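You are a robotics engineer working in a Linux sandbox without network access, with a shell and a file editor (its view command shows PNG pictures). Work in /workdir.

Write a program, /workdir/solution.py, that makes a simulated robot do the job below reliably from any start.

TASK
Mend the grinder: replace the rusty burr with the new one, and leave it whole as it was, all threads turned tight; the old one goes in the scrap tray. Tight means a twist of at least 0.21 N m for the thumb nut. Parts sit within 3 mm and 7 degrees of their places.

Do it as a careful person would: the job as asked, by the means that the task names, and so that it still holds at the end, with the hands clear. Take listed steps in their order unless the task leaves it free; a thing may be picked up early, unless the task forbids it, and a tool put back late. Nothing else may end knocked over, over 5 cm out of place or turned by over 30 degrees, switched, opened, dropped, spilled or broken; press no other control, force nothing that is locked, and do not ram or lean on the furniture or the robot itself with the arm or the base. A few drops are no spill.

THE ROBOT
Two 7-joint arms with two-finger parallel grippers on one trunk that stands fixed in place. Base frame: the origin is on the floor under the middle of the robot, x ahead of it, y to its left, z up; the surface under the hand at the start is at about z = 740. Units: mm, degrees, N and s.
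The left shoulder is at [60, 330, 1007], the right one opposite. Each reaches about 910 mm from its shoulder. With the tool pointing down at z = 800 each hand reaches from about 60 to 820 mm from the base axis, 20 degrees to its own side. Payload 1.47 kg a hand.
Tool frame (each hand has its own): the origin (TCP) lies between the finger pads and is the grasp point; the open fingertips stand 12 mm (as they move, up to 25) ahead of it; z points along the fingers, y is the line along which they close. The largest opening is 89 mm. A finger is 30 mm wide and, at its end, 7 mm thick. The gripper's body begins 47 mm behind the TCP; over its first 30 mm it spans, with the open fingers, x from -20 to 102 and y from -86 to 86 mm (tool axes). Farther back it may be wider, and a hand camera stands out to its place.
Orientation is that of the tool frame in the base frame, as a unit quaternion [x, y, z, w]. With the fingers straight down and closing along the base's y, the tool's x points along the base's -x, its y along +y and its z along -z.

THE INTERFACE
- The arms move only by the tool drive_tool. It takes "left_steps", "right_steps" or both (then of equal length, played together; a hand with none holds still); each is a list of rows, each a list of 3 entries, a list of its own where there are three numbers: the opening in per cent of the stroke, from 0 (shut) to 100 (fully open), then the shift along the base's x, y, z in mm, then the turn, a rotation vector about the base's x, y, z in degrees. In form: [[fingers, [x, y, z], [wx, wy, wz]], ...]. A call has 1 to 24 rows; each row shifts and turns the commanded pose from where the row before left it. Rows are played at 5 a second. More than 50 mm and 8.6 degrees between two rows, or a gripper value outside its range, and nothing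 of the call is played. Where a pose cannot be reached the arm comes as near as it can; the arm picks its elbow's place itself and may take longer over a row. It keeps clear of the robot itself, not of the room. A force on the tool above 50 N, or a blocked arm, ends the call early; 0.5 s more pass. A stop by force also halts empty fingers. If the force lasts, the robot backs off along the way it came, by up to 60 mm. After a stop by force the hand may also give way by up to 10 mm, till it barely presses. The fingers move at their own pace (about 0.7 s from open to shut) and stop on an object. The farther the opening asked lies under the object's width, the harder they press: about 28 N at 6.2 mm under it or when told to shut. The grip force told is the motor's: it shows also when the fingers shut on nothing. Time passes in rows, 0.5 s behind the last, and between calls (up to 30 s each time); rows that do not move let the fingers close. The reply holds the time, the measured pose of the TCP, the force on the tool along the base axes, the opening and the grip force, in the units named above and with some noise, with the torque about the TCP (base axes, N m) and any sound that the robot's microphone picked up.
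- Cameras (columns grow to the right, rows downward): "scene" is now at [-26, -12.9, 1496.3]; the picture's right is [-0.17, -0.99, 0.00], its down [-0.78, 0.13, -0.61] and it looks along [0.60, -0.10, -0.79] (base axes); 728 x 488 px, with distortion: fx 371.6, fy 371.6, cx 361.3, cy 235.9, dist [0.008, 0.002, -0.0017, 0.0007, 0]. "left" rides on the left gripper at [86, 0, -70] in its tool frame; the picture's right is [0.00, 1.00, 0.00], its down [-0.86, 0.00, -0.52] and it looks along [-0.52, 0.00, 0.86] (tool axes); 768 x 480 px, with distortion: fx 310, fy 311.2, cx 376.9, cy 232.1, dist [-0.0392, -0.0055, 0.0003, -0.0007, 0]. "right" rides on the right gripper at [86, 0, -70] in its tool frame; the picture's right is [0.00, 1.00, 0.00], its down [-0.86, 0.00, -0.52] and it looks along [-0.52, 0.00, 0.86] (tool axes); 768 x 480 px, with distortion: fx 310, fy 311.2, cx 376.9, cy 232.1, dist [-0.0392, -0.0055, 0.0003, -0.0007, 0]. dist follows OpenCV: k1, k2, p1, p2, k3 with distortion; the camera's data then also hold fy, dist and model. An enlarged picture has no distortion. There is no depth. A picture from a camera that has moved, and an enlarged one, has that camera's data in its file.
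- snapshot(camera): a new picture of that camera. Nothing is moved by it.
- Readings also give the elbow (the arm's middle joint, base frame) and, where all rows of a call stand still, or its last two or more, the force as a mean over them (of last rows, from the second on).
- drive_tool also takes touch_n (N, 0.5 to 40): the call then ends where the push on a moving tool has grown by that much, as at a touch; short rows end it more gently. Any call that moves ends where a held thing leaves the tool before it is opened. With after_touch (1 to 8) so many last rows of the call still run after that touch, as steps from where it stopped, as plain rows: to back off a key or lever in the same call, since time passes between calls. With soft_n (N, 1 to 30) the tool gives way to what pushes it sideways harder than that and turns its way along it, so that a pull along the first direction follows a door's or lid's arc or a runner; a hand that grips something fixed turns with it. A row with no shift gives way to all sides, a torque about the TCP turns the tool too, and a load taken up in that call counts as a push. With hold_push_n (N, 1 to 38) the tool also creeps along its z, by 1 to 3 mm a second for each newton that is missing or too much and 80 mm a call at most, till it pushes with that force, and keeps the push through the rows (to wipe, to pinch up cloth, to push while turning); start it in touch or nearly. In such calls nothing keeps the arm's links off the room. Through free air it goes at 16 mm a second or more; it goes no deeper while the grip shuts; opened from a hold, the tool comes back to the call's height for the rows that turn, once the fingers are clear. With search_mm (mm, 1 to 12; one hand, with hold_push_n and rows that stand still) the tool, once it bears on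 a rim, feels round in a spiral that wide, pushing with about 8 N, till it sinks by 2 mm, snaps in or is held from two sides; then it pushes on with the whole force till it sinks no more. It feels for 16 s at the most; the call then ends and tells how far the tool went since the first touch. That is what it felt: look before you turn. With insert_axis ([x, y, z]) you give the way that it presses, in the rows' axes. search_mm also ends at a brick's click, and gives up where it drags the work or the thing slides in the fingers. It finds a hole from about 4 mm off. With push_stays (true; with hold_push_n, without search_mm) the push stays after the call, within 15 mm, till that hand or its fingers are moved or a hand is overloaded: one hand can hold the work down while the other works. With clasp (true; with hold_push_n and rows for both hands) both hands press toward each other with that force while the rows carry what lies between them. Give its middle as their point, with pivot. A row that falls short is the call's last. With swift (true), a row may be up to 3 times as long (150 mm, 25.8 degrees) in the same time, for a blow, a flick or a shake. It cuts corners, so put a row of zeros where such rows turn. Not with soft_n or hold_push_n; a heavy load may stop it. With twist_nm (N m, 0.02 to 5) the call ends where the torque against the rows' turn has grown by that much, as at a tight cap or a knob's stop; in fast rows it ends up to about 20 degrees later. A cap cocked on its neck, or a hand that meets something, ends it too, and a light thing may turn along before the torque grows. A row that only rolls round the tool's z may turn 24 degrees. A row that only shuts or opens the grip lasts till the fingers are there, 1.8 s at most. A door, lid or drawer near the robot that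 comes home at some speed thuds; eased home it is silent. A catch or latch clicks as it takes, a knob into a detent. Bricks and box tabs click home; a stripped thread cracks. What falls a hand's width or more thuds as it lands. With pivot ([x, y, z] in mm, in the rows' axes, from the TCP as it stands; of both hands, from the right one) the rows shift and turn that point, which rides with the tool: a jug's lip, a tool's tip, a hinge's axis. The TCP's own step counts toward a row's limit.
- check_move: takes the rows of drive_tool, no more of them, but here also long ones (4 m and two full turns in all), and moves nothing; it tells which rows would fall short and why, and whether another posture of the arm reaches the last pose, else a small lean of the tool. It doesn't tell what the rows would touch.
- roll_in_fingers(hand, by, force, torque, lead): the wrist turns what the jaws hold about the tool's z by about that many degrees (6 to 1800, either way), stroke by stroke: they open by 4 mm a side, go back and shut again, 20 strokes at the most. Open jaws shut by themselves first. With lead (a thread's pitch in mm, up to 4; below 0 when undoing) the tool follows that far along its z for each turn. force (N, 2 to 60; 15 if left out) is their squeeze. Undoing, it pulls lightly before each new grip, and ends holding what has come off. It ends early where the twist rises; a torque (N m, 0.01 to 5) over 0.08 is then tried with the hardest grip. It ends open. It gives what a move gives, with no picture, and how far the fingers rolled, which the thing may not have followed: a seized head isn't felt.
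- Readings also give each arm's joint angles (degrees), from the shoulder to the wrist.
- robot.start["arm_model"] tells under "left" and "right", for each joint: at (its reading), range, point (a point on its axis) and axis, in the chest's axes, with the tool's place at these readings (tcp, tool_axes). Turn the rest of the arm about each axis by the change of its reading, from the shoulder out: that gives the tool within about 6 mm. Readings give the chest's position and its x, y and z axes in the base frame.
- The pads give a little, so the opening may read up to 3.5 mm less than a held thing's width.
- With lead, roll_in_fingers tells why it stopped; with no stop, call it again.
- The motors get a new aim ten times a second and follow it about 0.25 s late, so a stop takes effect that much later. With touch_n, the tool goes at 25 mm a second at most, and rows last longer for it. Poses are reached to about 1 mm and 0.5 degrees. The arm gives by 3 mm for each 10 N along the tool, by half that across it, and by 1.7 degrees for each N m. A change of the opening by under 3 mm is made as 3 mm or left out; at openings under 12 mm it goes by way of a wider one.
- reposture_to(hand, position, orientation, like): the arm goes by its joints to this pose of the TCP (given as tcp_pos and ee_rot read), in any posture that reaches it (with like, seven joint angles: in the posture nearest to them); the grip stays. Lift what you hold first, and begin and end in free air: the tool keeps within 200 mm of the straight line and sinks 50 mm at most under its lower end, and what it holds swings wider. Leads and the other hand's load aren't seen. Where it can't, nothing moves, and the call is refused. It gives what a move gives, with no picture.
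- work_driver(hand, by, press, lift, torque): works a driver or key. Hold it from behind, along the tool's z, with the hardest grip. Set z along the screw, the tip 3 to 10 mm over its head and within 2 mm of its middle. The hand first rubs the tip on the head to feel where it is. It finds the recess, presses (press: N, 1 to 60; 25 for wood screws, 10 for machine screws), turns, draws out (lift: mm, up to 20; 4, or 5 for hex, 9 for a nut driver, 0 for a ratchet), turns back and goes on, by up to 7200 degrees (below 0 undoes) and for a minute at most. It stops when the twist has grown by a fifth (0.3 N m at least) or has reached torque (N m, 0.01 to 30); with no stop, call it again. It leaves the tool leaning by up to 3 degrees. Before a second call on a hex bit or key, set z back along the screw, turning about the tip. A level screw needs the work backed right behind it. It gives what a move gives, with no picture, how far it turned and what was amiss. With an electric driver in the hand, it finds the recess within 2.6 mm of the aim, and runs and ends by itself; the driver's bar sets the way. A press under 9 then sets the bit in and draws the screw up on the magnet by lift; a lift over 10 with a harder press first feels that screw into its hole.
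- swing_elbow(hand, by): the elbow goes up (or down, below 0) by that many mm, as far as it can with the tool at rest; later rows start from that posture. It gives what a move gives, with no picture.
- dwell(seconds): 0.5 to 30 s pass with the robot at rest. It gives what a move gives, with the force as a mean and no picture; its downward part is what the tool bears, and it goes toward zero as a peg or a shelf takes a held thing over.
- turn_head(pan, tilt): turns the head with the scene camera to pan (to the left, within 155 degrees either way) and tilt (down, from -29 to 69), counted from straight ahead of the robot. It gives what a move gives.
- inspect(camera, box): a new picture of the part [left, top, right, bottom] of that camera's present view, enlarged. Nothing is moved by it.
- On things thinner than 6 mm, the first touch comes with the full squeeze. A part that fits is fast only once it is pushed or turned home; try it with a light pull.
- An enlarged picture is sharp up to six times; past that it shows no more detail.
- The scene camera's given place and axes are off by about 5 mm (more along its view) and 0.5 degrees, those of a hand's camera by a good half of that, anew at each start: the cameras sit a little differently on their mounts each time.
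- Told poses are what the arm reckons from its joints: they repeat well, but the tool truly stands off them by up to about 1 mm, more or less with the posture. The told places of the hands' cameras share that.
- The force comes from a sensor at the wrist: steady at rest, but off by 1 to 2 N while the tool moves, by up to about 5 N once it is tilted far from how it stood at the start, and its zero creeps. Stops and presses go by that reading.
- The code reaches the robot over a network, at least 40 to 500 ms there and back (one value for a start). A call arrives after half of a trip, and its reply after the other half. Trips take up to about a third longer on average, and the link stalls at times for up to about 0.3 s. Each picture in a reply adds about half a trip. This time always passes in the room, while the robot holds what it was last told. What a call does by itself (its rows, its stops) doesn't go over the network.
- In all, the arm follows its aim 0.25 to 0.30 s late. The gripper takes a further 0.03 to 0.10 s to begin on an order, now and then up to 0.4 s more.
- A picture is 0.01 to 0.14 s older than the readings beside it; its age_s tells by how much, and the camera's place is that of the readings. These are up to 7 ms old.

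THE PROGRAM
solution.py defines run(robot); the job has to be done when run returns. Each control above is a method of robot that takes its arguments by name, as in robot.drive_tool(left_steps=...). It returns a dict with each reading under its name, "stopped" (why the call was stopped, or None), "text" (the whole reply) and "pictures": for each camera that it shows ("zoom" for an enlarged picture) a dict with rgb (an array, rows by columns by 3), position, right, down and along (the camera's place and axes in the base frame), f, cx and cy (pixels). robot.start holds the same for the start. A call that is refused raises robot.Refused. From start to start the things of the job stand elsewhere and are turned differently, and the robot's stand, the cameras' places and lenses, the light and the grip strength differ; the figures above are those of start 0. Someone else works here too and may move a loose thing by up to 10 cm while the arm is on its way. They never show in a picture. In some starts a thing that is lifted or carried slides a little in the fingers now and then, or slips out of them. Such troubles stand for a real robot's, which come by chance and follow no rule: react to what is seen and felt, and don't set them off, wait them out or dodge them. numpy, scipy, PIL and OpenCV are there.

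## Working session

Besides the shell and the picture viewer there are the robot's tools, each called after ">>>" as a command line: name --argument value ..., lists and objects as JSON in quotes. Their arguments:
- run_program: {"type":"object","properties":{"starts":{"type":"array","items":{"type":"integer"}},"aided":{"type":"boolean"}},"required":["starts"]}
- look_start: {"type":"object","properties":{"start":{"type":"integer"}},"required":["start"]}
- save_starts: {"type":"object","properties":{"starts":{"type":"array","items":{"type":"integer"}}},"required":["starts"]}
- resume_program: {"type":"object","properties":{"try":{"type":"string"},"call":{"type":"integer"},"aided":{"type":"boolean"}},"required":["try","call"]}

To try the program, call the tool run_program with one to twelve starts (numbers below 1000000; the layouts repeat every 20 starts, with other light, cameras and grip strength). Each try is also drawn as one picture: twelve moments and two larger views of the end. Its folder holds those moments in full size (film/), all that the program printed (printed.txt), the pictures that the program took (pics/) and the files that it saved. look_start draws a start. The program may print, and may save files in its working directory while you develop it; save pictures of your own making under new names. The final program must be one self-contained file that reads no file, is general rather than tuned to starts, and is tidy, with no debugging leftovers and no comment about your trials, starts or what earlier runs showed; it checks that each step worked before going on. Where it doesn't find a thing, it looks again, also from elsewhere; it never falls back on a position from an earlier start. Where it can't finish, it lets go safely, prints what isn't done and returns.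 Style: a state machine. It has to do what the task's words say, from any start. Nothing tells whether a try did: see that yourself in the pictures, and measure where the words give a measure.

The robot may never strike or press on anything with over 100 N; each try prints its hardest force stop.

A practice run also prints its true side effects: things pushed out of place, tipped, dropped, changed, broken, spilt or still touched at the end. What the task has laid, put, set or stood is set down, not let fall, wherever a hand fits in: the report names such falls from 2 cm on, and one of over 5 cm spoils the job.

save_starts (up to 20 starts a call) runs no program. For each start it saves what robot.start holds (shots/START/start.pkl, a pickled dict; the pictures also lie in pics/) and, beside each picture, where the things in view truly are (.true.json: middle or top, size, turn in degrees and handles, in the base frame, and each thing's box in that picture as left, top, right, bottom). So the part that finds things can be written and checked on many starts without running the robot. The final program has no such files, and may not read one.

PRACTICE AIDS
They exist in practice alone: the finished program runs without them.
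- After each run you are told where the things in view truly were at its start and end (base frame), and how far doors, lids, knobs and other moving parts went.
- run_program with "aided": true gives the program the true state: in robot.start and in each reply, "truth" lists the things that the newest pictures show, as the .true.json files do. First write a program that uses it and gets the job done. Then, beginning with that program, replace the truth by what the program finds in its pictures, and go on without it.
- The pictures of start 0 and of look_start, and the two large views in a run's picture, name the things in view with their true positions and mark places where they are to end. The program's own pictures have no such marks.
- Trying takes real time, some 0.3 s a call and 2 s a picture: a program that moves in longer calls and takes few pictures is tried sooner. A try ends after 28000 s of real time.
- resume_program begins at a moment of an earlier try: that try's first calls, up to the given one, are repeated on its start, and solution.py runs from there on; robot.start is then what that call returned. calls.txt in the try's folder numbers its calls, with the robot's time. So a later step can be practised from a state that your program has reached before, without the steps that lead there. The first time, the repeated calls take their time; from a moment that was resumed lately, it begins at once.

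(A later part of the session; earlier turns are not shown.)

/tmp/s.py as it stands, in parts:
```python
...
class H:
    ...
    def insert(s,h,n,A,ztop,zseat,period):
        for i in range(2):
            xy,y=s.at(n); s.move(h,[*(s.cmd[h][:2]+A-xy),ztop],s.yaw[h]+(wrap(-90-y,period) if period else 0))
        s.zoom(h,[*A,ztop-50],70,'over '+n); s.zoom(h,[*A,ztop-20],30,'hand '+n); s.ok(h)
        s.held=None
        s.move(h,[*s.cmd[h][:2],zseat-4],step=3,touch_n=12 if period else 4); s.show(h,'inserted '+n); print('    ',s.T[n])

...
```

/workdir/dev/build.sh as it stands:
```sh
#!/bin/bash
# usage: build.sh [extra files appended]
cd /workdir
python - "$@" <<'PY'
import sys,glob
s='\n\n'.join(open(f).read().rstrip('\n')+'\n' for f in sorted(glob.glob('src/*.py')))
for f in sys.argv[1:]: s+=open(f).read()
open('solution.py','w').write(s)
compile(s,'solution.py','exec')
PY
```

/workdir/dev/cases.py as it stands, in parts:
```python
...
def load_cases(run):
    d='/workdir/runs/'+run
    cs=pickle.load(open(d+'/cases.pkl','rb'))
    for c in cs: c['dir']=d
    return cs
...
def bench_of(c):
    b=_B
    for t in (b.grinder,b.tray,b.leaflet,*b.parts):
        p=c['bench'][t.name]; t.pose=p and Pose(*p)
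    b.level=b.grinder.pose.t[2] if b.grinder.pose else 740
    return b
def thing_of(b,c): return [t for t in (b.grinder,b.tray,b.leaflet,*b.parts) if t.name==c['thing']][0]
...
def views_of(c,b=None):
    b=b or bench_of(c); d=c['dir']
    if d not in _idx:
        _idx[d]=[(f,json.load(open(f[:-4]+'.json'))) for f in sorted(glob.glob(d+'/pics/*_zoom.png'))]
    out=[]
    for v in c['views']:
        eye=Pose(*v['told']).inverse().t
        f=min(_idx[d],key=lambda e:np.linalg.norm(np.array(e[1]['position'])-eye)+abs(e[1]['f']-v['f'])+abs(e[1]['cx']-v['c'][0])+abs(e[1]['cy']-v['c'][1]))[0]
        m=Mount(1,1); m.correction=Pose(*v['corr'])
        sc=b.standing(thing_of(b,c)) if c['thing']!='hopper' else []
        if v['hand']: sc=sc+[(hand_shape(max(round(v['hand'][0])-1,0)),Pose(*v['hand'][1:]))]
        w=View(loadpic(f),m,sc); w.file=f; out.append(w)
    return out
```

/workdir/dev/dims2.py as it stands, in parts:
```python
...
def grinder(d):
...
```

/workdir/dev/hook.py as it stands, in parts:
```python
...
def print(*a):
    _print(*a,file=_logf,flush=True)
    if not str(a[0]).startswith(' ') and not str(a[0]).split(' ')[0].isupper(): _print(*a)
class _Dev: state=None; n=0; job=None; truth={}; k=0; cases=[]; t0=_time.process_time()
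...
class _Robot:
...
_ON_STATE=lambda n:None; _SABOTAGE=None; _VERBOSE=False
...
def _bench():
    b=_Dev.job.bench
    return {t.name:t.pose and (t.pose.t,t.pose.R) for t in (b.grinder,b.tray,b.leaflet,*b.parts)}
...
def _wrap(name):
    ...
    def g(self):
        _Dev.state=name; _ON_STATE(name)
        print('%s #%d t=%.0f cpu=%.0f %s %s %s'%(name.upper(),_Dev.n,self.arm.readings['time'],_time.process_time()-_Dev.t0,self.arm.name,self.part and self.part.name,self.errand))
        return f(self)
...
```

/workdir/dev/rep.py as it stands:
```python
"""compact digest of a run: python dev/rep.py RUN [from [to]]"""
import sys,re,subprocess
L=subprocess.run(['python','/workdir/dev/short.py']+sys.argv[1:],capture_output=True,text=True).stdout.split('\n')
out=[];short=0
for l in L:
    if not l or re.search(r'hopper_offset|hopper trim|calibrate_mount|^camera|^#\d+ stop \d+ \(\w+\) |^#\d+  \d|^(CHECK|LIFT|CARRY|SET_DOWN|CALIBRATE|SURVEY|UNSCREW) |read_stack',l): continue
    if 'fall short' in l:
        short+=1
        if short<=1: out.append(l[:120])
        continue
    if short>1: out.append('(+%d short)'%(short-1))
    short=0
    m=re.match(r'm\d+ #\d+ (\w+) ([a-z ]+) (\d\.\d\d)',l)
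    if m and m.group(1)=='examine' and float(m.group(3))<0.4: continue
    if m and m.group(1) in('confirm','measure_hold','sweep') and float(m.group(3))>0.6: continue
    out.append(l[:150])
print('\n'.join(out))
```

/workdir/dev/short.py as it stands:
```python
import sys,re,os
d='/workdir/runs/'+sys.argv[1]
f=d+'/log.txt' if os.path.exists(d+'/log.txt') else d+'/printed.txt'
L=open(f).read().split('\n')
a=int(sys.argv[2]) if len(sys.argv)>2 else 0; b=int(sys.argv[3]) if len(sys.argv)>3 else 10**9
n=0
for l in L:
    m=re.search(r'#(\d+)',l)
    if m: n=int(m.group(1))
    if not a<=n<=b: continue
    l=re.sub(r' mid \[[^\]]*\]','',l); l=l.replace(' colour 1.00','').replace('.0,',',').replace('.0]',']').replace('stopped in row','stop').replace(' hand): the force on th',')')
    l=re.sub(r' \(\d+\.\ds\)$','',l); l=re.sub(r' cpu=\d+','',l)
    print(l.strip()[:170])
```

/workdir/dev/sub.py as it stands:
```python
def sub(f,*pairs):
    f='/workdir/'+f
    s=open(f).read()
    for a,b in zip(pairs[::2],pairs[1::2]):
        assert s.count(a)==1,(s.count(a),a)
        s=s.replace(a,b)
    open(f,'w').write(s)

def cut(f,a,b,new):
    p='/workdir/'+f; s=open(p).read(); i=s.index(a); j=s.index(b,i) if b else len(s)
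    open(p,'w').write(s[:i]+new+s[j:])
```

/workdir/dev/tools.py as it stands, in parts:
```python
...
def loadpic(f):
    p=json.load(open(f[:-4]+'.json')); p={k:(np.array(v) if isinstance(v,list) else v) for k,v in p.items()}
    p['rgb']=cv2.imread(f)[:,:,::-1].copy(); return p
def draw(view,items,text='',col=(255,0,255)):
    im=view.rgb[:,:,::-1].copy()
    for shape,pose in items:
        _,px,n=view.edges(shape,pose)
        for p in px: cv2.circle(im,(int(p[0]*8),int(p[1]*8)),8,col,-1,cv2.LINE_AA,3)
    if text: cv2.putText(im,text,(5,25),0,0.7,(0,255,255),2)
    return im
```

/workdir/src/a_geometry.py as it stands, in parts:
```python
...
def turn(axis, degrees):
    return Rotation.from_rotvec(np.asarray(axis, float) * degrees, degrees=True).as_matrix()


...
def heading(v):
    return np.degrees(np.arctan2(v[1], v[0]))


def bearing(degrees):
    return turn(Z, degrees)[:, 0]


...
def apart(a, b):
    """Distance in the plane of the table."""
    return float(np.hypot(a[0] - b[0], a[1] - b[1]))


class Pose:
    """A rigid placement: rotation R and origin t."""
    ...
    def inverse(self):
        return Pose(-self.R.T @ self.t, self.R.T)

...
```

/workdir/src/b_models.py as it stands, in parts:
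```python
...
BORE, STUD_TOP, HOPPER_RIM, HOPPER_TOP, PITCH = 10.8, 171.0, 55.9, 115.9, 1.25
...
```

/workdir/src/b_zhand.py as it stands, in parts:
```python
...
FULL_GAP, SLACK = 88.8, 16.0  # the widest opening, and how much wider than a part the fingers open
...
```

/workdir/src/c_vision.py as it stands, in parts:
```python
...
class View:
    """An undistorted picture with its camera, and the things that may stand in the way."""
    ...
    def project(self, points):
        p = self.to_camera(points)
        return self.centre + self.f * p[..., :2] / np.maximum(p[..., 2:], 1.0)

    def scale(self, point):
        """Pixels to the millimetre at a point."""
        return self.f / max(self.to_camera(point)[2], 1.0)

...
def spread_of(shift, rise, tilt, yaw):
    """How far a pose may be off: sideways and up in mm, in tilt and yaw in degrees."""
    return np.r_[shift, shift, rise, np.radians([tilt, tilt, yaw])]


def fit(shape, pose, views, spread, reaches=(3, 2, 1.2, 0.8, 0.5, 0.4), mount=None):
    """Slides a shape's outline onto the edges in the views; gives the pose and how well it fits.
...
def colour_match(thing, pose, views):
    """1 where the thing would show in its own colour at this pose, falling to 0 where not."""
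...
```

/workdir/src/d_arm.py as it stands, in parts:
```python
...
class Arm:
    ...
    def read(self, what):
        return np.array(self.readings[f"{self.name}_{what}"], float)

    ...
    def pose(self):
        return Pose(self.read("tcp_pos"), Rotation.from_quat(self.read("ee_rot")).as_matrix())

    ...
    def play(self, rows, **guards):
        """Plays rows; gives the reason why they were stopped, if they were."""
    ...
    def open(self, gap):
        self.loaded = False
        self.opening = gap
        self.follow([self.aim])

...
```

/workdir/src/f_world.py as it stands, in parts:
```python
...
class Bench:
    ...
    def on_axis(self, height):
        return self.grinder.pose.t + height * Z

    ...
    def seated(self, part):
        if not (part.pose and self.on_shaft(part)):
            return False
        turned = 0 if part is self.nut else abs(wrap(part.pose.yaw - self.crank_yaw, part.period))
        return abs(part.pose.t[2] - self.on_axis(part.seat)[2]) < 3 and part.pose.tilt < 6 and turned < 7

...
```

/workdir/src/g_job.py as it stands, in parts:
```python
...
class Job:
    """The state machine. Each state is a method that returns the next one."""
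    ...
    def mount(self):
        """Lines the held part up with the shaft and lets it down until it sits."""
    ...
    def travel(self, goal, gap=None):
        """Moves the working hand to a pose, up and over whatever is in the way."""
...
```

```bash
cd /workdir && python dev/rep.py 024_start22 | head -70; echo; python dev/rep.py 024_start27 | head -60
```

```text
#16 stop 17 (right hand): the force on  23 [567.8, 42.3, 936.6] F [-0.5, 0.2, 0.8] T [-0.06, -0.03, 0] gap 0.0 J7 -36.6
FIND #25 t=70 left new burr None
strays #26 hand [[436, -19], [393, -10]]  TRUE [429, -16, 768] yaw -110.0 tilt 0
m013 #29 examine new burr 0.92 [428.3 -15.8 740.6 yaw 70.0 tilt 0] TRUE [429, -16, 768] yaw -110.0 tilt 0
TAKE #29 t=75 left thumb nut table
plan left from [570.  39. 925.] spin 75 lean 0 to [410. 110. 769.] spin 75 lean 0 goal [410.0 110.0 740.6 yaw 0.3 tilt 0] cost 0.4
plan left from - to [411. 109. 770.] spin 137 lean 0 goal [410.0 110.0 740.6 yaw 120.3 tilt 0] cost 0.4
TAKE #98 t=202 left crank table
plan right from [570.  40. 906.] spin -90 lean 0 to [ 430. -133.  770.] spin -90 lean 0 goal [429.8 -132.7 740.6 yaw -89.7 tilt 0] cost 0.0
plan right from - to [ 430. -130.  769.] spin -89 lean 5 goal [429.8 -132.7 740.6 yaw -89.7 tilt 0] cost 0.0
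#115 stop 8 (right hand): the force on t 24 [431, -130.3, 769.1] F [-0.3, 0.5, -0.1] T [-0.02, -0.04, 0.01] gap 26.1 J7 -47.7
TAKE #119 t=235 right rusty burr tray
plan right from [568.  42. 881.] spin -90 lean 0 to [ 621. -227.  805.] spin -90 lean 0 goal [620.6 -226.5 744.6 yaw -90.0 tilt 0] cost 0.0
plan right from - to [ 622. -226.  806.] spin -89 lean 0 goal [620.6 -226.5 744.6 yaw -90.0 tilt 0] cost 0.0
#136 stop 7 (right hand): the force on t 24 [621.8, -225.6, 806] F [-0.2, 0.5, -1.8] T [-0.06, -0.02, 0.01] gap 24.0 J7 -72.5
TAKE #140 t=267 right new burr shaft
plan left from [428. -16. 801.] spin 70 lean 0 to [568.  41. 881.] spin 90 lean 0 goal [568.0 41.5 820.6 yaw 90.3 tilt 0] cost 0.0
plan left from - to [568.  41. 881.] spin 90 lean 0 goal [568.0 41.5 820.6 yaw 90.3 tilt 0] cost 0.0
MOUNT #154 t=289 left new burr shaft
TAKE #163 t=303 left crank shaft
plan right from [ 430. -133.  769.] spin -90 lean 0 to [570.  40. 906.] spin -90 lean 0 goal [569.6 39.7 876.6 yaw -89.7 tilt 0] cost 0.0
plan right from - to [571.  41. 906.] spin -91 lean 0 goal [569.6 39.7 876.6 yaw -89.7 tilt 0] cost 0.0
#177 stop 8 (right hand): the held thing 15 [502.4, -42.5, 870.7] F [0.1, 0.2, 0.6] T [-0.03, 0.02, 0] gap 0.0 J7 -50.6
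The crank slipped out of the fingers.
RECOVER #177 t=324 right crank shaft
FIND #180 t=330 right crank None
strays #181 hand [[495, -90], [498, -47]]  TRUE [508, -81, 753] yaw -96.0 tilt 87
m047 #184 examine crank 0.54 [488.4 -38.7 753.6 yaw -96.2 tilt 89.6] TRUE [508, -81, 753] yaw -96.0 tilt 87
TAKE #184 t=332 right crank shaft
plan right from [ 518. -118.  773.] spin -186 lean 30 to [ 454. -166.  779.] spin -120 lean 60 goal [397.6 -111.5 740.6 yaw -29.7 tilt 0] cost 3.7
plan right from - to [409. -50. 780.] spin -90 lean 59 goal [332.7 -30.2 740.6 yaw 0.3 tilt 0] cost 3.7
#200 stop 8 (right hand): the force on t 24 [409.2, -50.4, 778.8] F [0.4, 0, 0.2] T [-0.01, 0.03, -0.01] gap 24.0 J7 -158.2
m051 #204 confirm crank 0.43 [331.6 -28.4 740.2 yaw -4.3 tilt 0.9] colour 0.76 TRUE [371, -32, 761] yaw 0.0 tilt 0
TAKE #204 t=365 right crank shaft
plan right from [332. -29. 769.] spin -4 lean 1 to [570.  40. 906.] spin -90 lean 0 goal [569.6 39.7 876.6 yaw -89.7 tilt 0] cost 0.0
plan right from - to [568.  39. 906.] spin -89 lean 0 goal [569.6 39.7 876.6 yaw -89.7 tilt 0] cost 0.0
MOUNT #218 t=385 right crank shaft
#221 stop 12 (right hand): the force on  15 [569.3, 41, 920.1] F [-0.9, -0.2, -1.3] T [-0.01, -0.02, 0] gap 26.1 J7 -44.9
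#222 SEARCH stop 1 (right hand): it sank and bears again, or is held from two sides; the commanded pose is now the measured one | ['time: 398.3', "rig
#222 stop 1 (right hand): it sank and be 1 [568.2, 39.7, 905.9] F [0, 0.4, -0.1] T [-0.01, 0.03, 0] gap 26.1 J7 -45.4
TAKE #226 t=402 right thumb nut shaft
plan left from [410. 110. 769.] spin 77 lean 1 to [568.  42. 925.] spin 75 lean 0 goal [567.7 41.7 896.6 yaw 120.3 tilt 0] cost 0.4
plan left from - to [568.  42. 925.] spin 75 lean 0 goal [567.7 41.7 896.6 yaw 120.3 tilt 0] cost 0.4
MOUNT #240 t=425 left thumb nut shaft
#243 stop 10 (left hand): the force on t 15 [569.7, 39.5, 932.2] F [-0.5, 0.6, 0.2] T [-0.04, -0.03, 0.02] gap 28.8 J7 -69.8
SCREW #244 t=431 left thumb nut shaft
#283 stop 20 (left hand): the torque gre 20 [570, 39.9, 926.6] F [0.2, 0.6, 1] T [-0.05, -0.11, -0.07] gap 28.8 J7 -123.2
TIGHTEN #283 t=531 left thumb nut shaft
FINISH #302 t=554 left thumb nut shaft
The grinder is mended.

m000 #6 sweep grinder 0.58 [570.0 36.1 739.9 yaw -0.9 tilt 0]
m001 #6 sweep leaflet 0.57 [717.7 -13.1 740.0 yaw -5.7 tilt 0]
#16 stop 18 (right hand): the force on  23 [569.9, 39.1, 936.9] F [-0.1, 0, 1.1] T [-0.01, 0.01, 0] gap 0.0 J7 -36.8
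FIND #25 t=71 left new burr None
strays #26 hand []  TRUE [535, 191, 768] yaw -89.0 tilt 0
strays #29 head [[534, 198]]  TRUE [535, 191, 768] yaw -89.0 tilt 0
m013 #32 examine new burr 0.93 [535.0 191.1 741.0 yaw 1.1 tilt 0] TRUE [535, 191, 768] yaw -89.0 tilt 0
TAKE #32 t=82 left thumb nut table
plan left from [570.  40. 926.] spin 73 lean 0 to [410.  90. 770.] spin 75 lean 0 goal [410.0 90.0 740.9 yaw 29.6 tilt 0] cost 0.4
plan left from - to [410. 109. 771.] spin 134 lean 0 goal [410.0 110.0 740.9 yaw -90.4 tilt 0] cost 0.4
TAKE #104 t=204 left crank table
plan left from [569.  40. 906.] spin 90 lean 0 to [370.   7. 770.] spin 90 lean 0 goal [370.2 7.3 740.9 yaw -90.4 tilt 0] cost 0.0
plan left from - to [370.   8. 770.] spin 89 lean 3 goal [370.2 7.3 740.9 yaw -90.4 tilt 0] cost 0.0
TAKE #122 t=229 left rusty burr tray
plan right from [570.  40. 882.] spin -90 lean 0 to [ 621. -182.  806.] spin -90 lean 0 goal [620.5 -182.3 744.9 yaw -90.0 tilt 0] cost 0.0
#134 stop 7 (right hand): the held thing 21 [570.2, 39.8, 907.4] F [-0.9, -0.3, 0.4] T [-0.07, 0.03, 0.02] gap 10.0 J7 -46.5
The rusty burr slipped out of the fingers.
RECOVER #134 t=248 right rusty burr tray
FIND #137 t=254 right rusty burr None
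m036 #150 search_hopper rusty burr 0.66 [570.1 40.3 820.9 yaw -90.2 tilt 0.1] TRUE [570, 40, 848] yaw -90.0 tilt 0
TAKE #150 t=278 right rusty burr tray
plan right from [570.  40. 882.] spin -90 lean 0 to [ 621. -182.  806.] spin -90 lean 0 goal [620.5 -182.3 744.9 yaw -90.0 tilt 0] cost 0.0
plan right from - to [ 621. -183.  807.] spin -90 lean 0 goal [620.5 -182.3 744.9 yaw -90.0 tilt 0] cost 0.0
#164 stop 8 (right hand): the force on t 24 [620.6, -183.2, 805.9] F [-0.8, 0.3, -2] T [-0.04, -0.12, 0] gap 24.1 J7 -68.7
TAKE #168 t=312 right new burr shaft
plan left from [535. 191. 802.] spin 76 lean 0 to [570.  40. 882.] spin 75 lean 0 goal [570.0 39.9 820.9 yaw -0.4 tilt 0] cost 0.1
plan left from - to [570.  39. 881.] spin 75 lean 0 goal [570.0 39.9 820.9 yaw -0.4 tilt 0] cost 0.1
MOUNT #181 t=332 left new burr shaft
TAKE #189 t=345 left crank shaft
plan left from [370.   7. 770.] spin 90 lean 0 to [569.  40. 906.] spin 90 lean 0 goal [569.4 40.0 876.9 yaw -90.4 tilt 0] cost 0.0
#198 stop 6 (left hand): the held thing  6 [369.1, 7, 794.4] F [0.3, 0.3, -0.2] T [-0.04, 0.06, -0.01] gap 0.0 J7 -37.3
The crank slipped out of the fingers.
RECOVER #198 t=356 left crank shaft
FIND #201 t=363 left crank None
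strays #202 hand [[375, 5], [203, -32]]  TRUE [370, -30, 761] yaw -89.0 tilt 0
m055 #208 examine crank 0.69 [369.2 7.5 740.8 yaw -89.6 tilt 0.5] TRUE [370, -30, 761] yaw -89.0 tilt 0
TAKE #208 t=371 left crank shaft
plan left from [369.   8. 770.] spin 90 lean 1 to [569.  40. 906.] spin 90 lean 0 goal [569.4 40.0 876.9 yaw -90.4 tilt 0] cost 0.0
plan left from - to [569.  40. 906.] spin 90 lean 2 goal [569.4 40.0 876.9 yaw -90.4 tilt 0] cost 0.0
MOUNT #221 t=390 left crank shaft
#224 stop 12 (left hand): the force on t 15 [569.5, 38.9, 920.7] F [-0.8, 1.2, -0.5] T [-0.02, 0.08, -0.01] gap 26.0 J7 -55.1
#225 SEARCH stop 1 (left hand): it sank and bears again, or is held from two sides; the commanded pose is now the measured one | ['time: 398.5', "left
#225 stop 1 (left hand): it sank and bea 1 [568.9, 39.6, 905.8] F [0.3, 0.5, 0.6] T [-0.02, 0.06, -0.01] gap 26.0 J7 -54.8
TAKE #229 t=402 left thumb nut shaft
plan left from [410. 110. 770.] spin 74 lean 1 to [570.  40. 926.] spin 75 lean 0 goal [569.5 40.0 896.9 yaw -90.4 tilt 0] cost 0.4
plan left from - to [570.  40. 925.] spin 75 lean 0 goal [569.5 40.0 896.9 yaw -90.4 tilt 0] cost 0.4
MOUNT #241 t=418 left thumb nut shaft
#245 stop 10 (left hand): the force on t 15 [570.1, 39.9, 933] F [-1, 0.9, 0.9] T [0.02, 0.14, 0] gap 28.9 J7 -69.9
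SCREW #246 t=424 left thumb nut shaft
#285 stop 20 (left hand): the torque gre 20 [570.2, 39.9, 927.2] F [0.3, 1, -0.1] T [-0.11, 0.03, -0.11] gap 28.9 J7 -125.9
TIGHTEN #285 t=527 left thumb nut shaft
FINISH #302 t=547 left thumb nut shaft
The grinder is mended.
```

```bash
cd /workdir && sed -n '296,304p' runs/024_start22/calls.txt | cut -c1-200; cat > solution.py <<'E'
def run(robot):
    z=[0,0,0]
    robot.drive_tool(left_steps=[[0,z,z]])
    out=[]
    for i in range(24):
        r=robot.drive_tool(left_steps=[[0,z,[0,0,1.25]],[0,z,[0,0,1.25]]])
        out.append(r['left_torque'][2])
    print(out)
E
```

```text
296 547.6 s drive_tool
297 548.8 s drive_tool
298 549.9 s drive_tool
299 551.0 s drive_tool
300 552.6 s drive_tool
301 553.9 s drive_tool
302 554.1 s inspect
303 560.0 s drive_tool
```

>>> resume_program --try "024_start22" --call 300 --aided true

```text
start 22: the program ran to its end; ended at 582 s after 25 calls; force stops 0; side effects: am nut is still touched; picture: runs/025_start22/film.png
truly, at the start (base frame, mm): burr middle [429.0, -16.0, 768.0], turned -110.0 degrees; grinder crank middle [570.0, 2.0, 897.0], turned -90.0 degrees; thumb nut middle [570.0, 40.0, 903.0], turned -90.0 degrees; rusty burr middle [570.0, 40.0, 848.0], turned -90.0 degrees; scrap top [621.0, -228.0, 744.0], turned -90.0 degrees
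truly, at the end (base frame, mm): burr middle [570.0, 39.0, 848.0], turned -90.0 degrees; grinder crank middle [570.0, 3.0, 897.0], turned -91.0 degrees; thumb nut middle [570.0, 40.0, 904.0], turned 61.0 degrees; rusty burr middle [623.0, -228.0, 772.0], turned -90.0 degrees; scrap top [621.0, -228.0, 744.0], turned -90.0 degrees; leaflet middle [814.0, 217.0, 873.0], turned -101.0 degrees; scrap tray middle [621.0, -228.0, 751.0], turned -90.0 degrees
[-0.12, -0.27, -0.34, -0.29, -0.18, -0.13, -0.12, -0.09, -0.11, -0.07, -0.07, -0.07, -0.04, -0.05, -0.04, -0.02, -0.01, -0.01, -0.01, -0.01, -0.02, -0.01, 0.0, -0.01]
```

```bash
cd /workdir && ls runs/023_start10/ | tail -32 | head -24; cat dev/mont.py; cat dev/tools.py | head -40
```

```text
m085_examine.jpg
m086_hopper_offset.jpg
m087_hopper_offset.jpg
m088_hopper_offset.jpg
m089_search_hopper.jpg
m090_confirm.jpg
m091_confirm.jpg
m092_measure_hold.jpg
m093_hopper_offset.jpg
m094_hopper_offset.jpg
m095_hopper_offset.jpg
m096_search_hopper.jpg
m097_tumbled.jpg
m098_hopper_offset.jpg
m099_hopper_offset.jpg
m100_hopper_offset.jpg
m101_search_hopper.jpg
m102_tumbled.jpg
m103_examine.jpg
m104_examine.jpg
m105_examine.jpg
m106_hopper_offset.jpg
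m107_hopper_offset.jpg
m108_hopper_offset.jpg
import cv2,numpy as np,sys
def mont(fs,out,cols=2,w=768,hh=480):
    ims=[]
    for f in fs:
        im=cv2.imread(f) if isinstance(f,str) else f
        s=min(w/im.shape[1],hh/im.shape[0]); im=cv2.resize(im,None,fx=s,fy=s,interpolation=cv2.INTER_AREA) if s!=1 else im
        c=np.zeros((hh,w,3),np.uint8); c[:im.shape[0],:im.shape[1]]=im[:hh,:w]
        if isinstance(f,str): cv2.putText(c,f.split('/')[-1][:-4] if len(f.split('/'))<3 else f.split('/')[-3]+' '+f.split('/')[-1][:-4],(4,14),0,0.45,(0,255,255),1)
        ims.append(c)
    while len(ims)%cols: ims.append(np.zeros((hh,w,3),np.uint8))
    cv2.imwrite(out,np.vstack([np.hstack(ims[i:i+cols]) for i in range(0,len(ims),cols)]))
if __name__=='__main__':
    fs=sys.argv[1:]
    if len(fs)<=6: mont(fs,'/tmp/a.png')
    elif len(fs)<=12: mont(fs,'/tmp/a.png',3,512,320)
    else: mont(fs,'/tmp/a.png',4,384,240)
import sys,glob,pickle,json,cv2,numpy as np,time
sys.path.insert(0,'/workdir/dev')
from mont import mont
def load_src():
    ns={}
    exec(compile(''.join(open(f).read()+'\n\n' for f in sorted(glob.glob('/workdir/src/*.py'))),'src','exec'),ns)
    return ns
def loadlog(d):
    L=pickle.load(open(d+'/log.pkl','rb'))
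    for e in L: e['pic']['rgb']=cv2.imdecode(e['pic']['rgb'],1)
    return L
def loadpic(f):
    p=json.load(open(f[:-4]+'.json')); p={k:(np.array(v) if isinstance(v,list) else v) for k,v in p.items()}
    p['rgb']=cv2.imread(f)[:,:,::-1].copy(); return p
def draw(view,items,text='',col=(255,0,255)):
    im=view.rgb[:,:,::-1].copy()
    for shape,pose in items:
        _,px,n=view.edges(shape,pose)
        for p in px: cv2.circle(im,(int(p[0]*8),int(p[1]*8)),8,col,-1,cv2.LINE_AA,3)
    if text: cv2.putText(im,text,(5,25),0,0.7,(0,255,255),2)
    return im
```

View /workdir/runs/023_start10/m097_tumbled.jpg

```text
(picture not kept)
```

```bash
cd /workdir && python - <<'E'
import sys; sys.path.insert(0,'dev')
from sub import *
sub('dev/cases.py',"w=View(loadpic(f),m,sc); w.file=f;","w=View(loadpic(f),m,sc); w.file=f; w.told=Pose(*v['told']);")
E
cat > /tmp/t8.py <<'E'
import sys; sys.path.insert(0,'/workdir/dev')
from cases import *
c=[c for c in load_cases('023_start10') if c['k']==97 and c['who']!='strays'][0]
b=bench_of(c); part=thing_of(b,c); vs=views_of(c,b)
print([v.file for v in vs], [round(v.scale(b.on_axis(120)),2) for v in vs])
mid=np.array(c['truth']['thumb nut']['centre']); print(mid,b.grinder.pose.t)
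res=[]
t=time.time()
for yaw in range(0,360,15):
  for roll in (0,15):
    R=turn(Z,yaw)@turn(Y,119)@turn(Z,roll)
    p,s=fit(part.shape,Pose(mid-R@part.shape.middle,R),vs,spread_of(2,2,8,8),np.geomspace(2.5,0.4,7))
    res.append((s,yaw,p))
print(time.time()-t)
res.sort(key=lambda e:-e[0])
for s,yaw,p in res[:6]: print('%.2f'%s,yaw,p(part.shape.middle).round(1),round(p.tilt),round(heading(p.axis)),colour_match(part,p,vs))
p=res[0][2]
ims=[]
for v in vs:
    im=draw(v,[(part.shape,p)]); u=v.project(p(part.shape.middle)).astype(int)
    ims.append(cv2.resize(im[u[1]-70:u[1]+70,u[0]-70:u[0]+70],None,fx=3,fy=3))
cv2.imwrite('/tmp/a.png',np.hstack(ims))
E
python /tmp/t8.py
```

```text
['/workdir/runs/023_start10/pics/340_zoom.png', '/workdir/runs/023_start10/pics/343_zoom.png', '/workdir/runs/023_start10/pics/347_zoom.png'] [np.float64(2.92), np.float64(2.94), np.float64(2.92)]
[546. -68. 857.] [567.91072149 -59.55537923 740.00011123]
6.184688329696655
0.56 15 [544.1 -67.9 857.2] 120 20 1.0
0.37 15 [545.2 -67.9 856.9] 115 16 1.0
0.28 30 [545.4 -67.6 856.9] 118 29 1.0
0.27 30 [545.5 -67.8 856.7] 118 29 1.0
0.23 0 [546.1 -68.2 857.4] 119 2 1.0
0.22 195 [546.1 -67.5 856.6] 117 -166 1.0
```

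View /tmp/a.png

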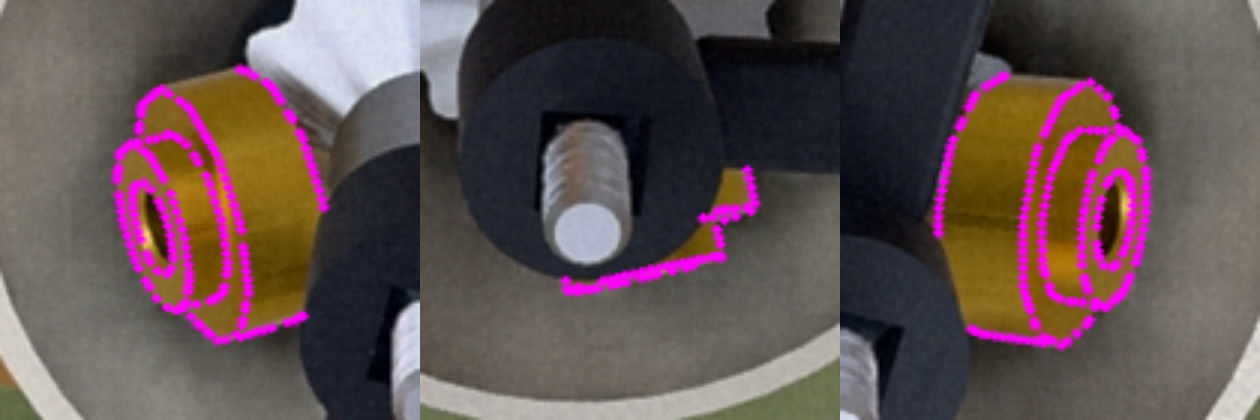

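```bash
cd /workdir && cat > dev/hopdrops.py <<'E'
_rng=np.random.default_rng(int(_time.time()*1000)%2**32)
_Dev.drops=0; _MAXDROPS=3
_TARGETS=__TARGETS__
_target=_TARGETS[_rng.integers(len(_TARGETS))]
_carry=Job.carry
def _carry2(self):
    part,arm,b=self.part,self.arm,self.bench
    pose=arm.pose@self.hold
    late=_target.endswith('2'); name=_target.rstrip('2')
    if part.name==name and late==bool(b.seated(b.new)) and pose.tilt<8 and arm.pose.tilt>170:
        if _Dev.drops>=_MAXDROPS: raise SystemError('enough drops')
        _Dev.drops+=1
        off=_rng.uniform(3,45)*bearing(_rng.uniform(70,290))
        goal=Pose(b.on_axis(STUD_TOP+12)+off,pose.R)
        if apart(pose.t,b.on_axis(0))>30: goal=Pose(goal.t,self.plan.goal.R)
        part.pose=pose
        self.travel(goal@self.hold.inverse())
        print('   DROP',part.name,'off',off.round())
        key=arm.name+'_steps'; z=[0,0,0]; o=min(100,100*(arm.gap+12)/FULL_GAP)
        self.robot._r.drive_tool(**{key:[[o,z,z]]*3}); self.robot._r.drive_tool(**{key:[[o,[0,0,25],z],[o,z,z]]})
        arm.play([[0,z,z]])
    return _carry(self)
Job.carry=_carry2
E
cat >> dev/hook.py <<'E'
def _dump_state(job,name):
    b=job.bench; P=lambda p:p and (p.t,p.R)
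    cams=[job.head]+[a.camera for a in job.arms]
    st=dict(state=name,n=_Dev.n,poses=_bench(),level=b.level,outline=b.outline,crank_yaw=b.crank_yaw,lost=[p.lost_at for p in b.parts],
        corr=[P(c.mount.correction) for c in cams],arm=job.arms.index(job.arm),part=job.part and job.part.name,errand=job.errand,hold=P(job.hold),
        tight=job.tight,nut_stuck=job.nut_stuck,aims=[(P(a.aim),a.opening,a.loaded) for a in job.arms],start=_Dev.start0)
    _pickle.dump(st,open('state_%d_%s.pkl'%(_Dev.n,name),'wb'))
_ON_STATE0=lambda job,name: name in('find','take') and _dump_state(job,name)
E
python - <<'E'
import sys; sys.path.insert(0,'/workdir/dev')
from sub import *
sub('dev/hook.py',"_Dev.state=name; _ON_STATE(name)","_Dev.state=name; _ON_STATE(name); _ON_STATE0(self,name)",
"""def run(robot):
    _Dev.job=Job(_Robot(robot))
    try: _Dev.job.run()
""","""_RESUME=None
def run(robot):
    r=_Robot(robot)
    if _RESUME:
        st=_pickle.loads(_RESUME); now=robot.start; r.start=dict(st['start'])
        r.start['pictures']={k:dict(p,rgb=np.zeros(p['rgb'],np.uint8)) for k,p in r.start['pictures'].items()}
    _Dev.start0={k:v for k,v in r.start.items() if k not in('truth','text')}
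    _Dev.start0['pictures']={k:dict(p,rgb=np.shape(p['rgb'])) for k,p in r.start['pictures'].items()}
    job=_Dev.job=Job(r)
    if _RESUME:
        b=job.bench; P=lambda p:p and Pose(*p)
        job.arm.readings.update(robot.dwell(seconds=0.5)); _Dev.n=st['n']+1
        for t in (b.grinder,b.tray,b.leaflet,*b.parts): t.pose=P(st['poses'][t.name])
        for p,l in zip(b.parts,st['lost']): p.lost_at=l
        b.level,b.outline,b.crank_yaw=st['level'],st['outline'],st['crank_yaw']
        for c,k in zip([job.head]+[a.camera for a in job.arms],st['corr']): c.mount.correction=P(k)
        for a,(aim,o,l) in zip(job.arms,st['aims']): a.aim,a.opening,a.loaded=P(aim),o,l
        job.arm=job.arms[st['arm']]; job.part={p.name:p for p in b.parts}.get(st['part']); job.errand=st['errand']; job.hold=P(st['hold'])
        job.tight,job.nut_stuck,job.moves=st['tight'],st['nut_stuck'],1
        job.survey=getattr(job,st['state'])
    try: _Dev.job.run()
""")
E
cat > dev/resume.py <<'E'
"""python dev/resume.py RUN N [extra files]: builds solution.py to go on from the saved state at call N"""
import sys,glob,subprocess
f=glob.glob('/workdir/runs/%s/state_%s_*.pkl'%(sys.argv[1],sys.argv[2]))[0]
open('/tmp/res.py','w').write('_RESUME=%r\n'%open(f,'rb').read())
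subprocess.run(['/workdir/dev/build.sh','dev/hook.py','/tmp/res.py']+sys.argv[3:])
print(f)
E
cat > dev/hop.sh <<'E'
#!/bin/bash
cd /workdir; sed "s/__TARGETS__/$1/" dev/hopdrops.py > /tmp/hd.py; dev/build.sh dev/hook.py /tmp/hd.py
E
chmod +x dev/hop.sh; dev/hop.sh "['crank','rusty burr','new burr','thumb nut','crank','rusty burr']" && echo ok
```

```text
ok
```

>>> run_program --starts '[0,1,2,3,4,5,6,7,8,9,10,11]' --aided true

```text
start 0: the program ran to its end; ended at 633 s after 306 calls; force stops 0; side effects: none; picture: runs/026_start0/film.png
truly, at the start (base frame, mm): burr middle [603.0, 192.0, 768.0], turned -52.0 degrees; grinder crank middle [570.0, 2.0, 897.0], turned -90.0 degrees; thumb nut middle [570.0, 40.0, 903.0], turned -90.0 degrees; rusty burr middle [570.0, 40.0, 848.0], turned -90.0 degrees; scrap top [465.0, -223.0, 744.0], turned -60.0 degrees; scrap tray middle [465.0, -223.0, 751.0], turned -60.0 degrees
truly, at the end (base frame, mm): burr middle [571.0, 40.0, 848.0], turned 0.0 degrees; grinder crank middle [570.0, 3.0, 897.0], turned -90.0 degrees; thumb nut middle [570.0, 40.0, 903.0], turned 128.0 degrees; rusty burr middle [475.0, -226.0, 772.0], turned -91.0 degrees; scrap top [465.0, -223.0, 744.0], turned -60.0 degrees; scrap tray middle [465.0, -223.0, 751.0], turned -60.0 degrees
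The rusty burr slipped out of the fingers.
The rusty burr slipped out of the fingers.
The grinder is mended.

start 1: the program ran to its end; ended at 790 s after 428 calls; force stops 0; side effects: none; picture: runs/026_start1/film.png
truly, at the start (base frame, mm): burr middle [671.0, -85.0, 768.0], turned 172.0 degrees; grinder crank middle [570.0, 2.0, 897.0], turned -90.0 degrees; thumb nut middle [570.0, 40.0, 903.0], turned -90.0 degrees; rusty burr middle [570.0, 40.0, 848.0], turned -90.0 degrees; scrap top [543.0, -192.0, 744.0], turned -61.0 degrees; scrap tray middle [543.0, -192.0, 751.0], turned -61.0 degrees
truly, at the end (base frame, mm): burr middle [570.0, 40.0, 848.0], turned -180.0 degrees; grinder crank middle [570.0, 3.0, 897.0], turned -90.0 degrees; thumb nut middle [570.0, 40.0, 903.0], turned 158.0 degrees; rusty burr middle [539.0, -218.0, 772.0], turned -90.0 degrees; scrap top [539.0, -219.0, 744.0], turned -63.0 degrees
The thumb nut slipped out of the fingers.
The crank slipped out of the fingers.
The rusty burr slipped out of the fingers.
The rusty burr slipped out of the fingers.
The rusty burr slipped out of the fingers.
The crank slipped out of the fingers.
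The grinder is mended.

start 2: the program ran to its end; ended at 873 s after 380 calls; force stops 0; side effects: none; picture: runs/026_start2/film.png
truly, at the start (base frame, mm): burr middle [429.0, -16.0, 768.0], turned -110.0 degrees; grinder crank middle [570.0, 2.0, 897.0], turned -90.0 degrees; thumb nut middle [570.0, 40.0, 903.0], turned -90.0 degrees; rusty burr middle [570.0, 40.0, 848.0], turned -90.0 degrees; scrap top [621.0, -228.0, 744.0], turned -90.0 degrees
truly, at the end (base frame, mm): burr middle [570.0, 40.0, 848.0], turned -90.0 degrees; grinder crank middle [570.0, 3.0, 897.0], turned -91.0 degrees; thumb nut middle [570.0, 40.0, 903.0], turned 128.0 degrees; rusty burr middle [623.0, -225.0, 772.0], turned -89.0 degrees; scrap top [621.0, -228.0, 744.0], turned -90.0 degrees
The new burr slipped out of the fingers.
Trouble: the right arm was held up: stopped in row 7 (right hand): the arm was blocked (upper arm on something outside); the commanded pose is now the measured one
The grinder is mended.

start 3: the program ran to its end; ended at 916 s after 400 calls; force stops 0; side effects: none; picture: runs/026_start3/film.png
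truly, at the start (base frame, mm): burr middle [380.0, 56.0, 768.0], turned 151.0 degrees; grinder crank middle [570.0, 2.0, 897.0], turned -90.0 degrees; thumb nut middle [570.0, 40.0, 903.0], turned -90.0 degrees; rusty burr middle [570.0, 40.0, 848.0], turned -90.0 degrees; scrap top [633.0, -221.0, 744.0], turned -57.0 degrees
truly, at the end (base frame, mm): burr middle [570.0, 40.0, 848.0], turned -179.0 degrees; grinder crank middle [570.0, 3.0, 897.0], turned -91.0 degrees; thumb nut middle [570.0, 40.0, 903.0], turned 11.0 degrees; rusty burr middle [631.0, -227.0, 772.0], turned -59.0 degrees; scrap top [633.0, -221.0, 744.0], turned -57.0 degrees
The rusty burr slipped out of the fingers.
The rusty burr slipped out of the fingers.
The grinder is mended.

start 4: the program ran to its end; ended at 559 s after 303 calls; force stops 0; side effects: none; picture: runs/026_start4/film.png
truly, at the start (base frame, mm): burr middle [520.0, 227.0, 768.0], turned 56.0 degrees; grinder crank middle [570.0, 2.0, 897.0], turned -90.0 degrees; thumb nut middle [570.0, 40.0, 903.0], turned -90.0 degrees; rusty burr middle [570.0, 40.0, 848.0], turned -90.0 degrees; scrap top [489.0, -161.0, 744.0], turned -80.0 degrees; scrap tray middle [489.0, -161.0, 751.0], turned -80.0 degrees
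truly, at the end (base frame, mm): burr middle [570.0, 40.0, 848.0], turned 90.0 degrees; grinder crank middle [570.0, 3.0, 897.0], turned -90.0 degrees; thumb nut middle [570.0, 40.0, 903.0], turned 128.0 degrees; rusty burr middle [486.0, -160.0, 772.0], turned -94.0 degrees; scrap top [489.0, -161.0, 744.0], turned -80.0 degrees
The crank slipped out of the fingers.
The grinder is mended.

start 5: the program ran to its end; ended at 659 s after 321 calls; force stops 0; side effects: am burr worn was dropped, not set down; picture: runs/026_start5/film.png
truly, at the start (base frame, mm): burr middle [622.0, 189.0, 768.0], turned -166.0 degrees; grinder crank middle [570.0, 2.0, 897.0], turned -90.0 degrees; thumb nut middle [570.0, 40.0, 903.0], turned -90.0 degrees; rusty burr middle [570.0, 40.0, 848.0], turned -90.0 degrees; scrap top [499.0, -178.0, 744.0], turned -81.0 degrees; scrap tray middle [499.0, -178.0, 751.0], turned -81.0 degrees
truly, at the end (base frame, mm): burr middle [622.0, 189.0, 768.0], turned -166.0 degrees; grinder crank middle [390.0, 229.0, 761.0], turned -89.0 degrees; thumb nut middle [410.0, 90.0, 747.0], turned 151.0 degrees; rusty burr middle [551.0, 69.0, 868.0], turned -150.0 degrees; scrap top [499.0, -178.0, 744.0], turned -81.0 degrees
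The rusty burr slipped out of the fingers.
The rusty burr slipped out of the fingers.
The rusty burr slipped out of the fingers.
Giving up: the rusty burr was not found.
Not done: the rusty burr in the scrap tray, the new burr on the shaft, the crank on the shaft, the thumb nut on and tight.

start 6: the program ran to its end; ended at 505 s after 288 calls; force stops 0; side effects: none; picture: runs/026_start6/film.png
truly, at the start (base frame, mm): burr middle [645.0, 174.0, 768.0], turned -82.0 degrees; grinder crank middle [570.0, 2.0, 897.0], turned -90.0 degrees; thumb nut middle [570.0, 40.0, 903.0], turned -90.0 degrees; rusty burr middle [570.0, 40.0, 848.0], turned -90.0 degrees; scrap top [475.0, -134.0, 744.0], turned -85.0 degrees; scrap tray middle [475.0, -134.0, 751.0], turned -85.0 degrees
truly, at the end (base frame, mm): burr middle [570.0, 40.0, 848.0], turned -90.0 degrees; grinder crank middle [570.0, 3.0, 897.0], turned -90.0 degrees; thumb nut middle [570.0, 40.0, 903.0], turned 127.0 degrees; rusty burr middle [475.0, -137.0, 769.0], turned -125.0 degrees; scrap top [475.0, -134.0, 744.0], turned -85.0 degrees
The rusty burr slipped out of the fingers.
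The grinder is mended.

start 7: the program ran to its end; ended at 720 s after 335 calls; force stops 0; side effects: none; picture: runs/026_start7/film.png
truly, at the start (base frame, mm): burr middle [535.0, 191.0, 768.0], turned -89.0 degrees; grinder crank middle [570.0, 2.0, 897.0], turned -90.0 degrees; thumb nut middle [570.0, 40.0, 903.0], turned -90.0 degrees; rusty burr middle [570.0, 40.0, 848.0], turned -90.0 degrees; scrap top [619.0, -183.0, 744.0], turned -97.0 degrees
truly, at the end (base frame, mm): burr middle [571.0, 73.0, 872.0], turned -95.0 degrees; grinder crank middle [370.0, -30.0, 761.0], turned -91.0 degrees; thumb nut middle [410.0, 109.0, 747.0], turned 30.0 degrees; rusty burr middle [619.0, -183.0, 772.0], turned -85.0 degrees; scrap top [619.0, -183.0, 744.0], turned -97.0 degrees
The new burr slipped out of the fingers.
Trouble: the right arm was held up: stopped in row 8 (right hand): the arm was blocked (upper arm on something outside); the commanded pose is now the measured one
Trouble: the right arm was held up: stopped in row 7 (right hand): the arm was blocked (upper arm on something outside); the commanded pose is now the measured one
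The new burr slipped out of the fingers.
Trouble: the right arm was held up: stopped in row 7 (right hand): the arm was blocked (upper arm on something outside); the commanded pose is now the measured one
Trouble: the right arm was held up: stopped in row 7 (right hand): the arm was blocked (upper arm on something outside); the commanded pose is now the measured one
Trouble: the right arm was held up: stopped in row 7 (right hand): the arm was blocked (upper arm on something outside); the commanded pose is now the measured one
Trouble: the right arm was held up: stopped in row 7 (right hand): the arm was blocked (upper arm on something outside); the commanded pose is now the measured one
Not done: the new burr on the shaft, the crank on the shaft, the thumb nut on and tight.

start 8: the program ran to its end; ended at 812 s after 424 calls; force stops 0; side effects: none; picture: runs/026_start8/film.png
truly, at the start (base frame, mm): burr middle [613.0, 146.0, 768.0], turned 47.0 degrees; grinder crank middle [570.0, -48.0, 897.0], turned -90.0 degrees; thumb nut middle [570.0, -10.0, 903.0], turned -90.0 degrees; rusty burr middle [570.0, -10.0, 848.0], turned -90.0 degrees; scrap top [481.0, -190.0, 744.0], turned -103.0 degrees; scrap tray middle [481.0, -190.0, 751.0], turned -103.0 degrees
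truly, at the end (base frame, mm): burr middle [570.0, -10.0, 848.0], turned 90.0 degrees; grinder crank middle [569.0, -47.0, 897.0], turned -91.0 degrees; thumb nut middle [570.0, -10.0, 903.0], turned 130.0 degrees; rusty burr middle [519.0, -192.0, 770.0], turned -90.0 degrees; scrap top [481.0, -191.0, 744.0], turned -103.0 degrees; scrap tray middle [481.0, -191.0, 751.0], turned -103.0 degrees
The crank slipped out of the fingers.
The grinder is mended.

start 9: the program ran to its end; ended at 616 s after 330 calls; force stops 0; side effects: none; picture: runs/026_start9/film.png
truly, at the start (base frame, mm): burr middle [521.0, 151.0, 768.0], turned -123.0 degrees; grinder crank middle [570.0, -98.0, 897.0], turned -90.0 degrees; thumb nut middle [570.0, -60.0, 903.0], turned -90.0 degrees; rusty burr middle [570.0, -60.0, 848.0], turned -90.0 degrees; scrap top [558.0, -234.0, 744.0], turned -72.0 degrees
truly, at the end (base frame, mm): burr middle [569.0, -61.0, 848.0], turned -90.0 degrees; grinder crank middle [570.0, -97.0, 897.0], turned -90.0 degrees; thumb nut middle [570.0, -60.0, 903.0], turned -111.0 degrees; rusty burr middle [556.0, -237.0, 772.0], turned -91.0 degrees; scrap top [558.0, -234.0, 744.0], turned -72.0 degrees
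The new burr slipped out of the fingers.
The crank slipped out of the fingers.
The grinder is mended.

start 10: the program ran to its end; ended at 626 s after 314 calls; force stops 0; side effects: none; picture: runs/026_start10/film.png
truly, at the start (base frame, mm): burr middle [594.0, 90.0, 768.0], turned -133.0 degrees; grinder crank middle [570.0, -98.0, 897.0], turned -90.0 degrees; thumb nut middle [570.0, -60.0, 903.0], turned -90.0 degrees; rusty burr middle [570.0, -60.0, 848.0], turned -90.0 degrees; scrap top [498.0, -318.0, 744.0], turned -103.0 degrees
truly, at the end (base frame, mm): burr middle [570.0, -60.0, 848.0], turned -90.0 degrees; grinder crank middle [570.0, -97.0, 897.0], turned -91.0 degrees; thumb nut middle [570.0, -60.0, 903.0], turned -126.0 degrees; rusty burr middle [500.0, -321.0, 772.0], turned -90.0 degrees; scrap top [498.0, -318.0, 744.0], turned -103.0 degrees; scrap tray middle [498.0, -318.0, 751.0], turned -103.0 degrees
The crank slipped out of the fingers.
The grinder is mended.

start 11: the program ran to its end; ended at 557 s after 286 calls; force stops 0; side effects: none; picture: runs/026_start11/film.png
truly, at the start (base frame, mm): burr middle [528.0, 78.0, 768.0], turned -138.0 degrees; grinder crank middle [570.0, -98.0, 897.0], turned -90.0 degrees; thumb nut middle [570.0, -60.0, 903.0], turned -90.0 degrees; rusty burr middle [570.0, -60.0, 848.0], turned -90.0 degrees; scrap top [568.0, -288.0, 744.0], turned -106.0 degrees; scrap tray middle [568.0, -288.0, 751.0], turned -106.0 degrees
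truly, at the end (base frame, mm): burr middle [570.0, -60.0, 848.0], turned -180.0 degrees; grinder crank middle [570.0, -97.0, 897.0], turned -90.0 degrees; thumb nut middle [570.0, -60.0, 903.0], turned -111.0 degrees; rusty burr middle [567.0, -286.0, 772.0], turned -90.0 degrees; scrap top [568.0, -288.0, 744.0], turned -106.0 degrees; scrap tray middle [568.0, -288.0, 751.0], turned -106.0 degrees
The crank slipped out of the fingers.
The grinder is mended.
```

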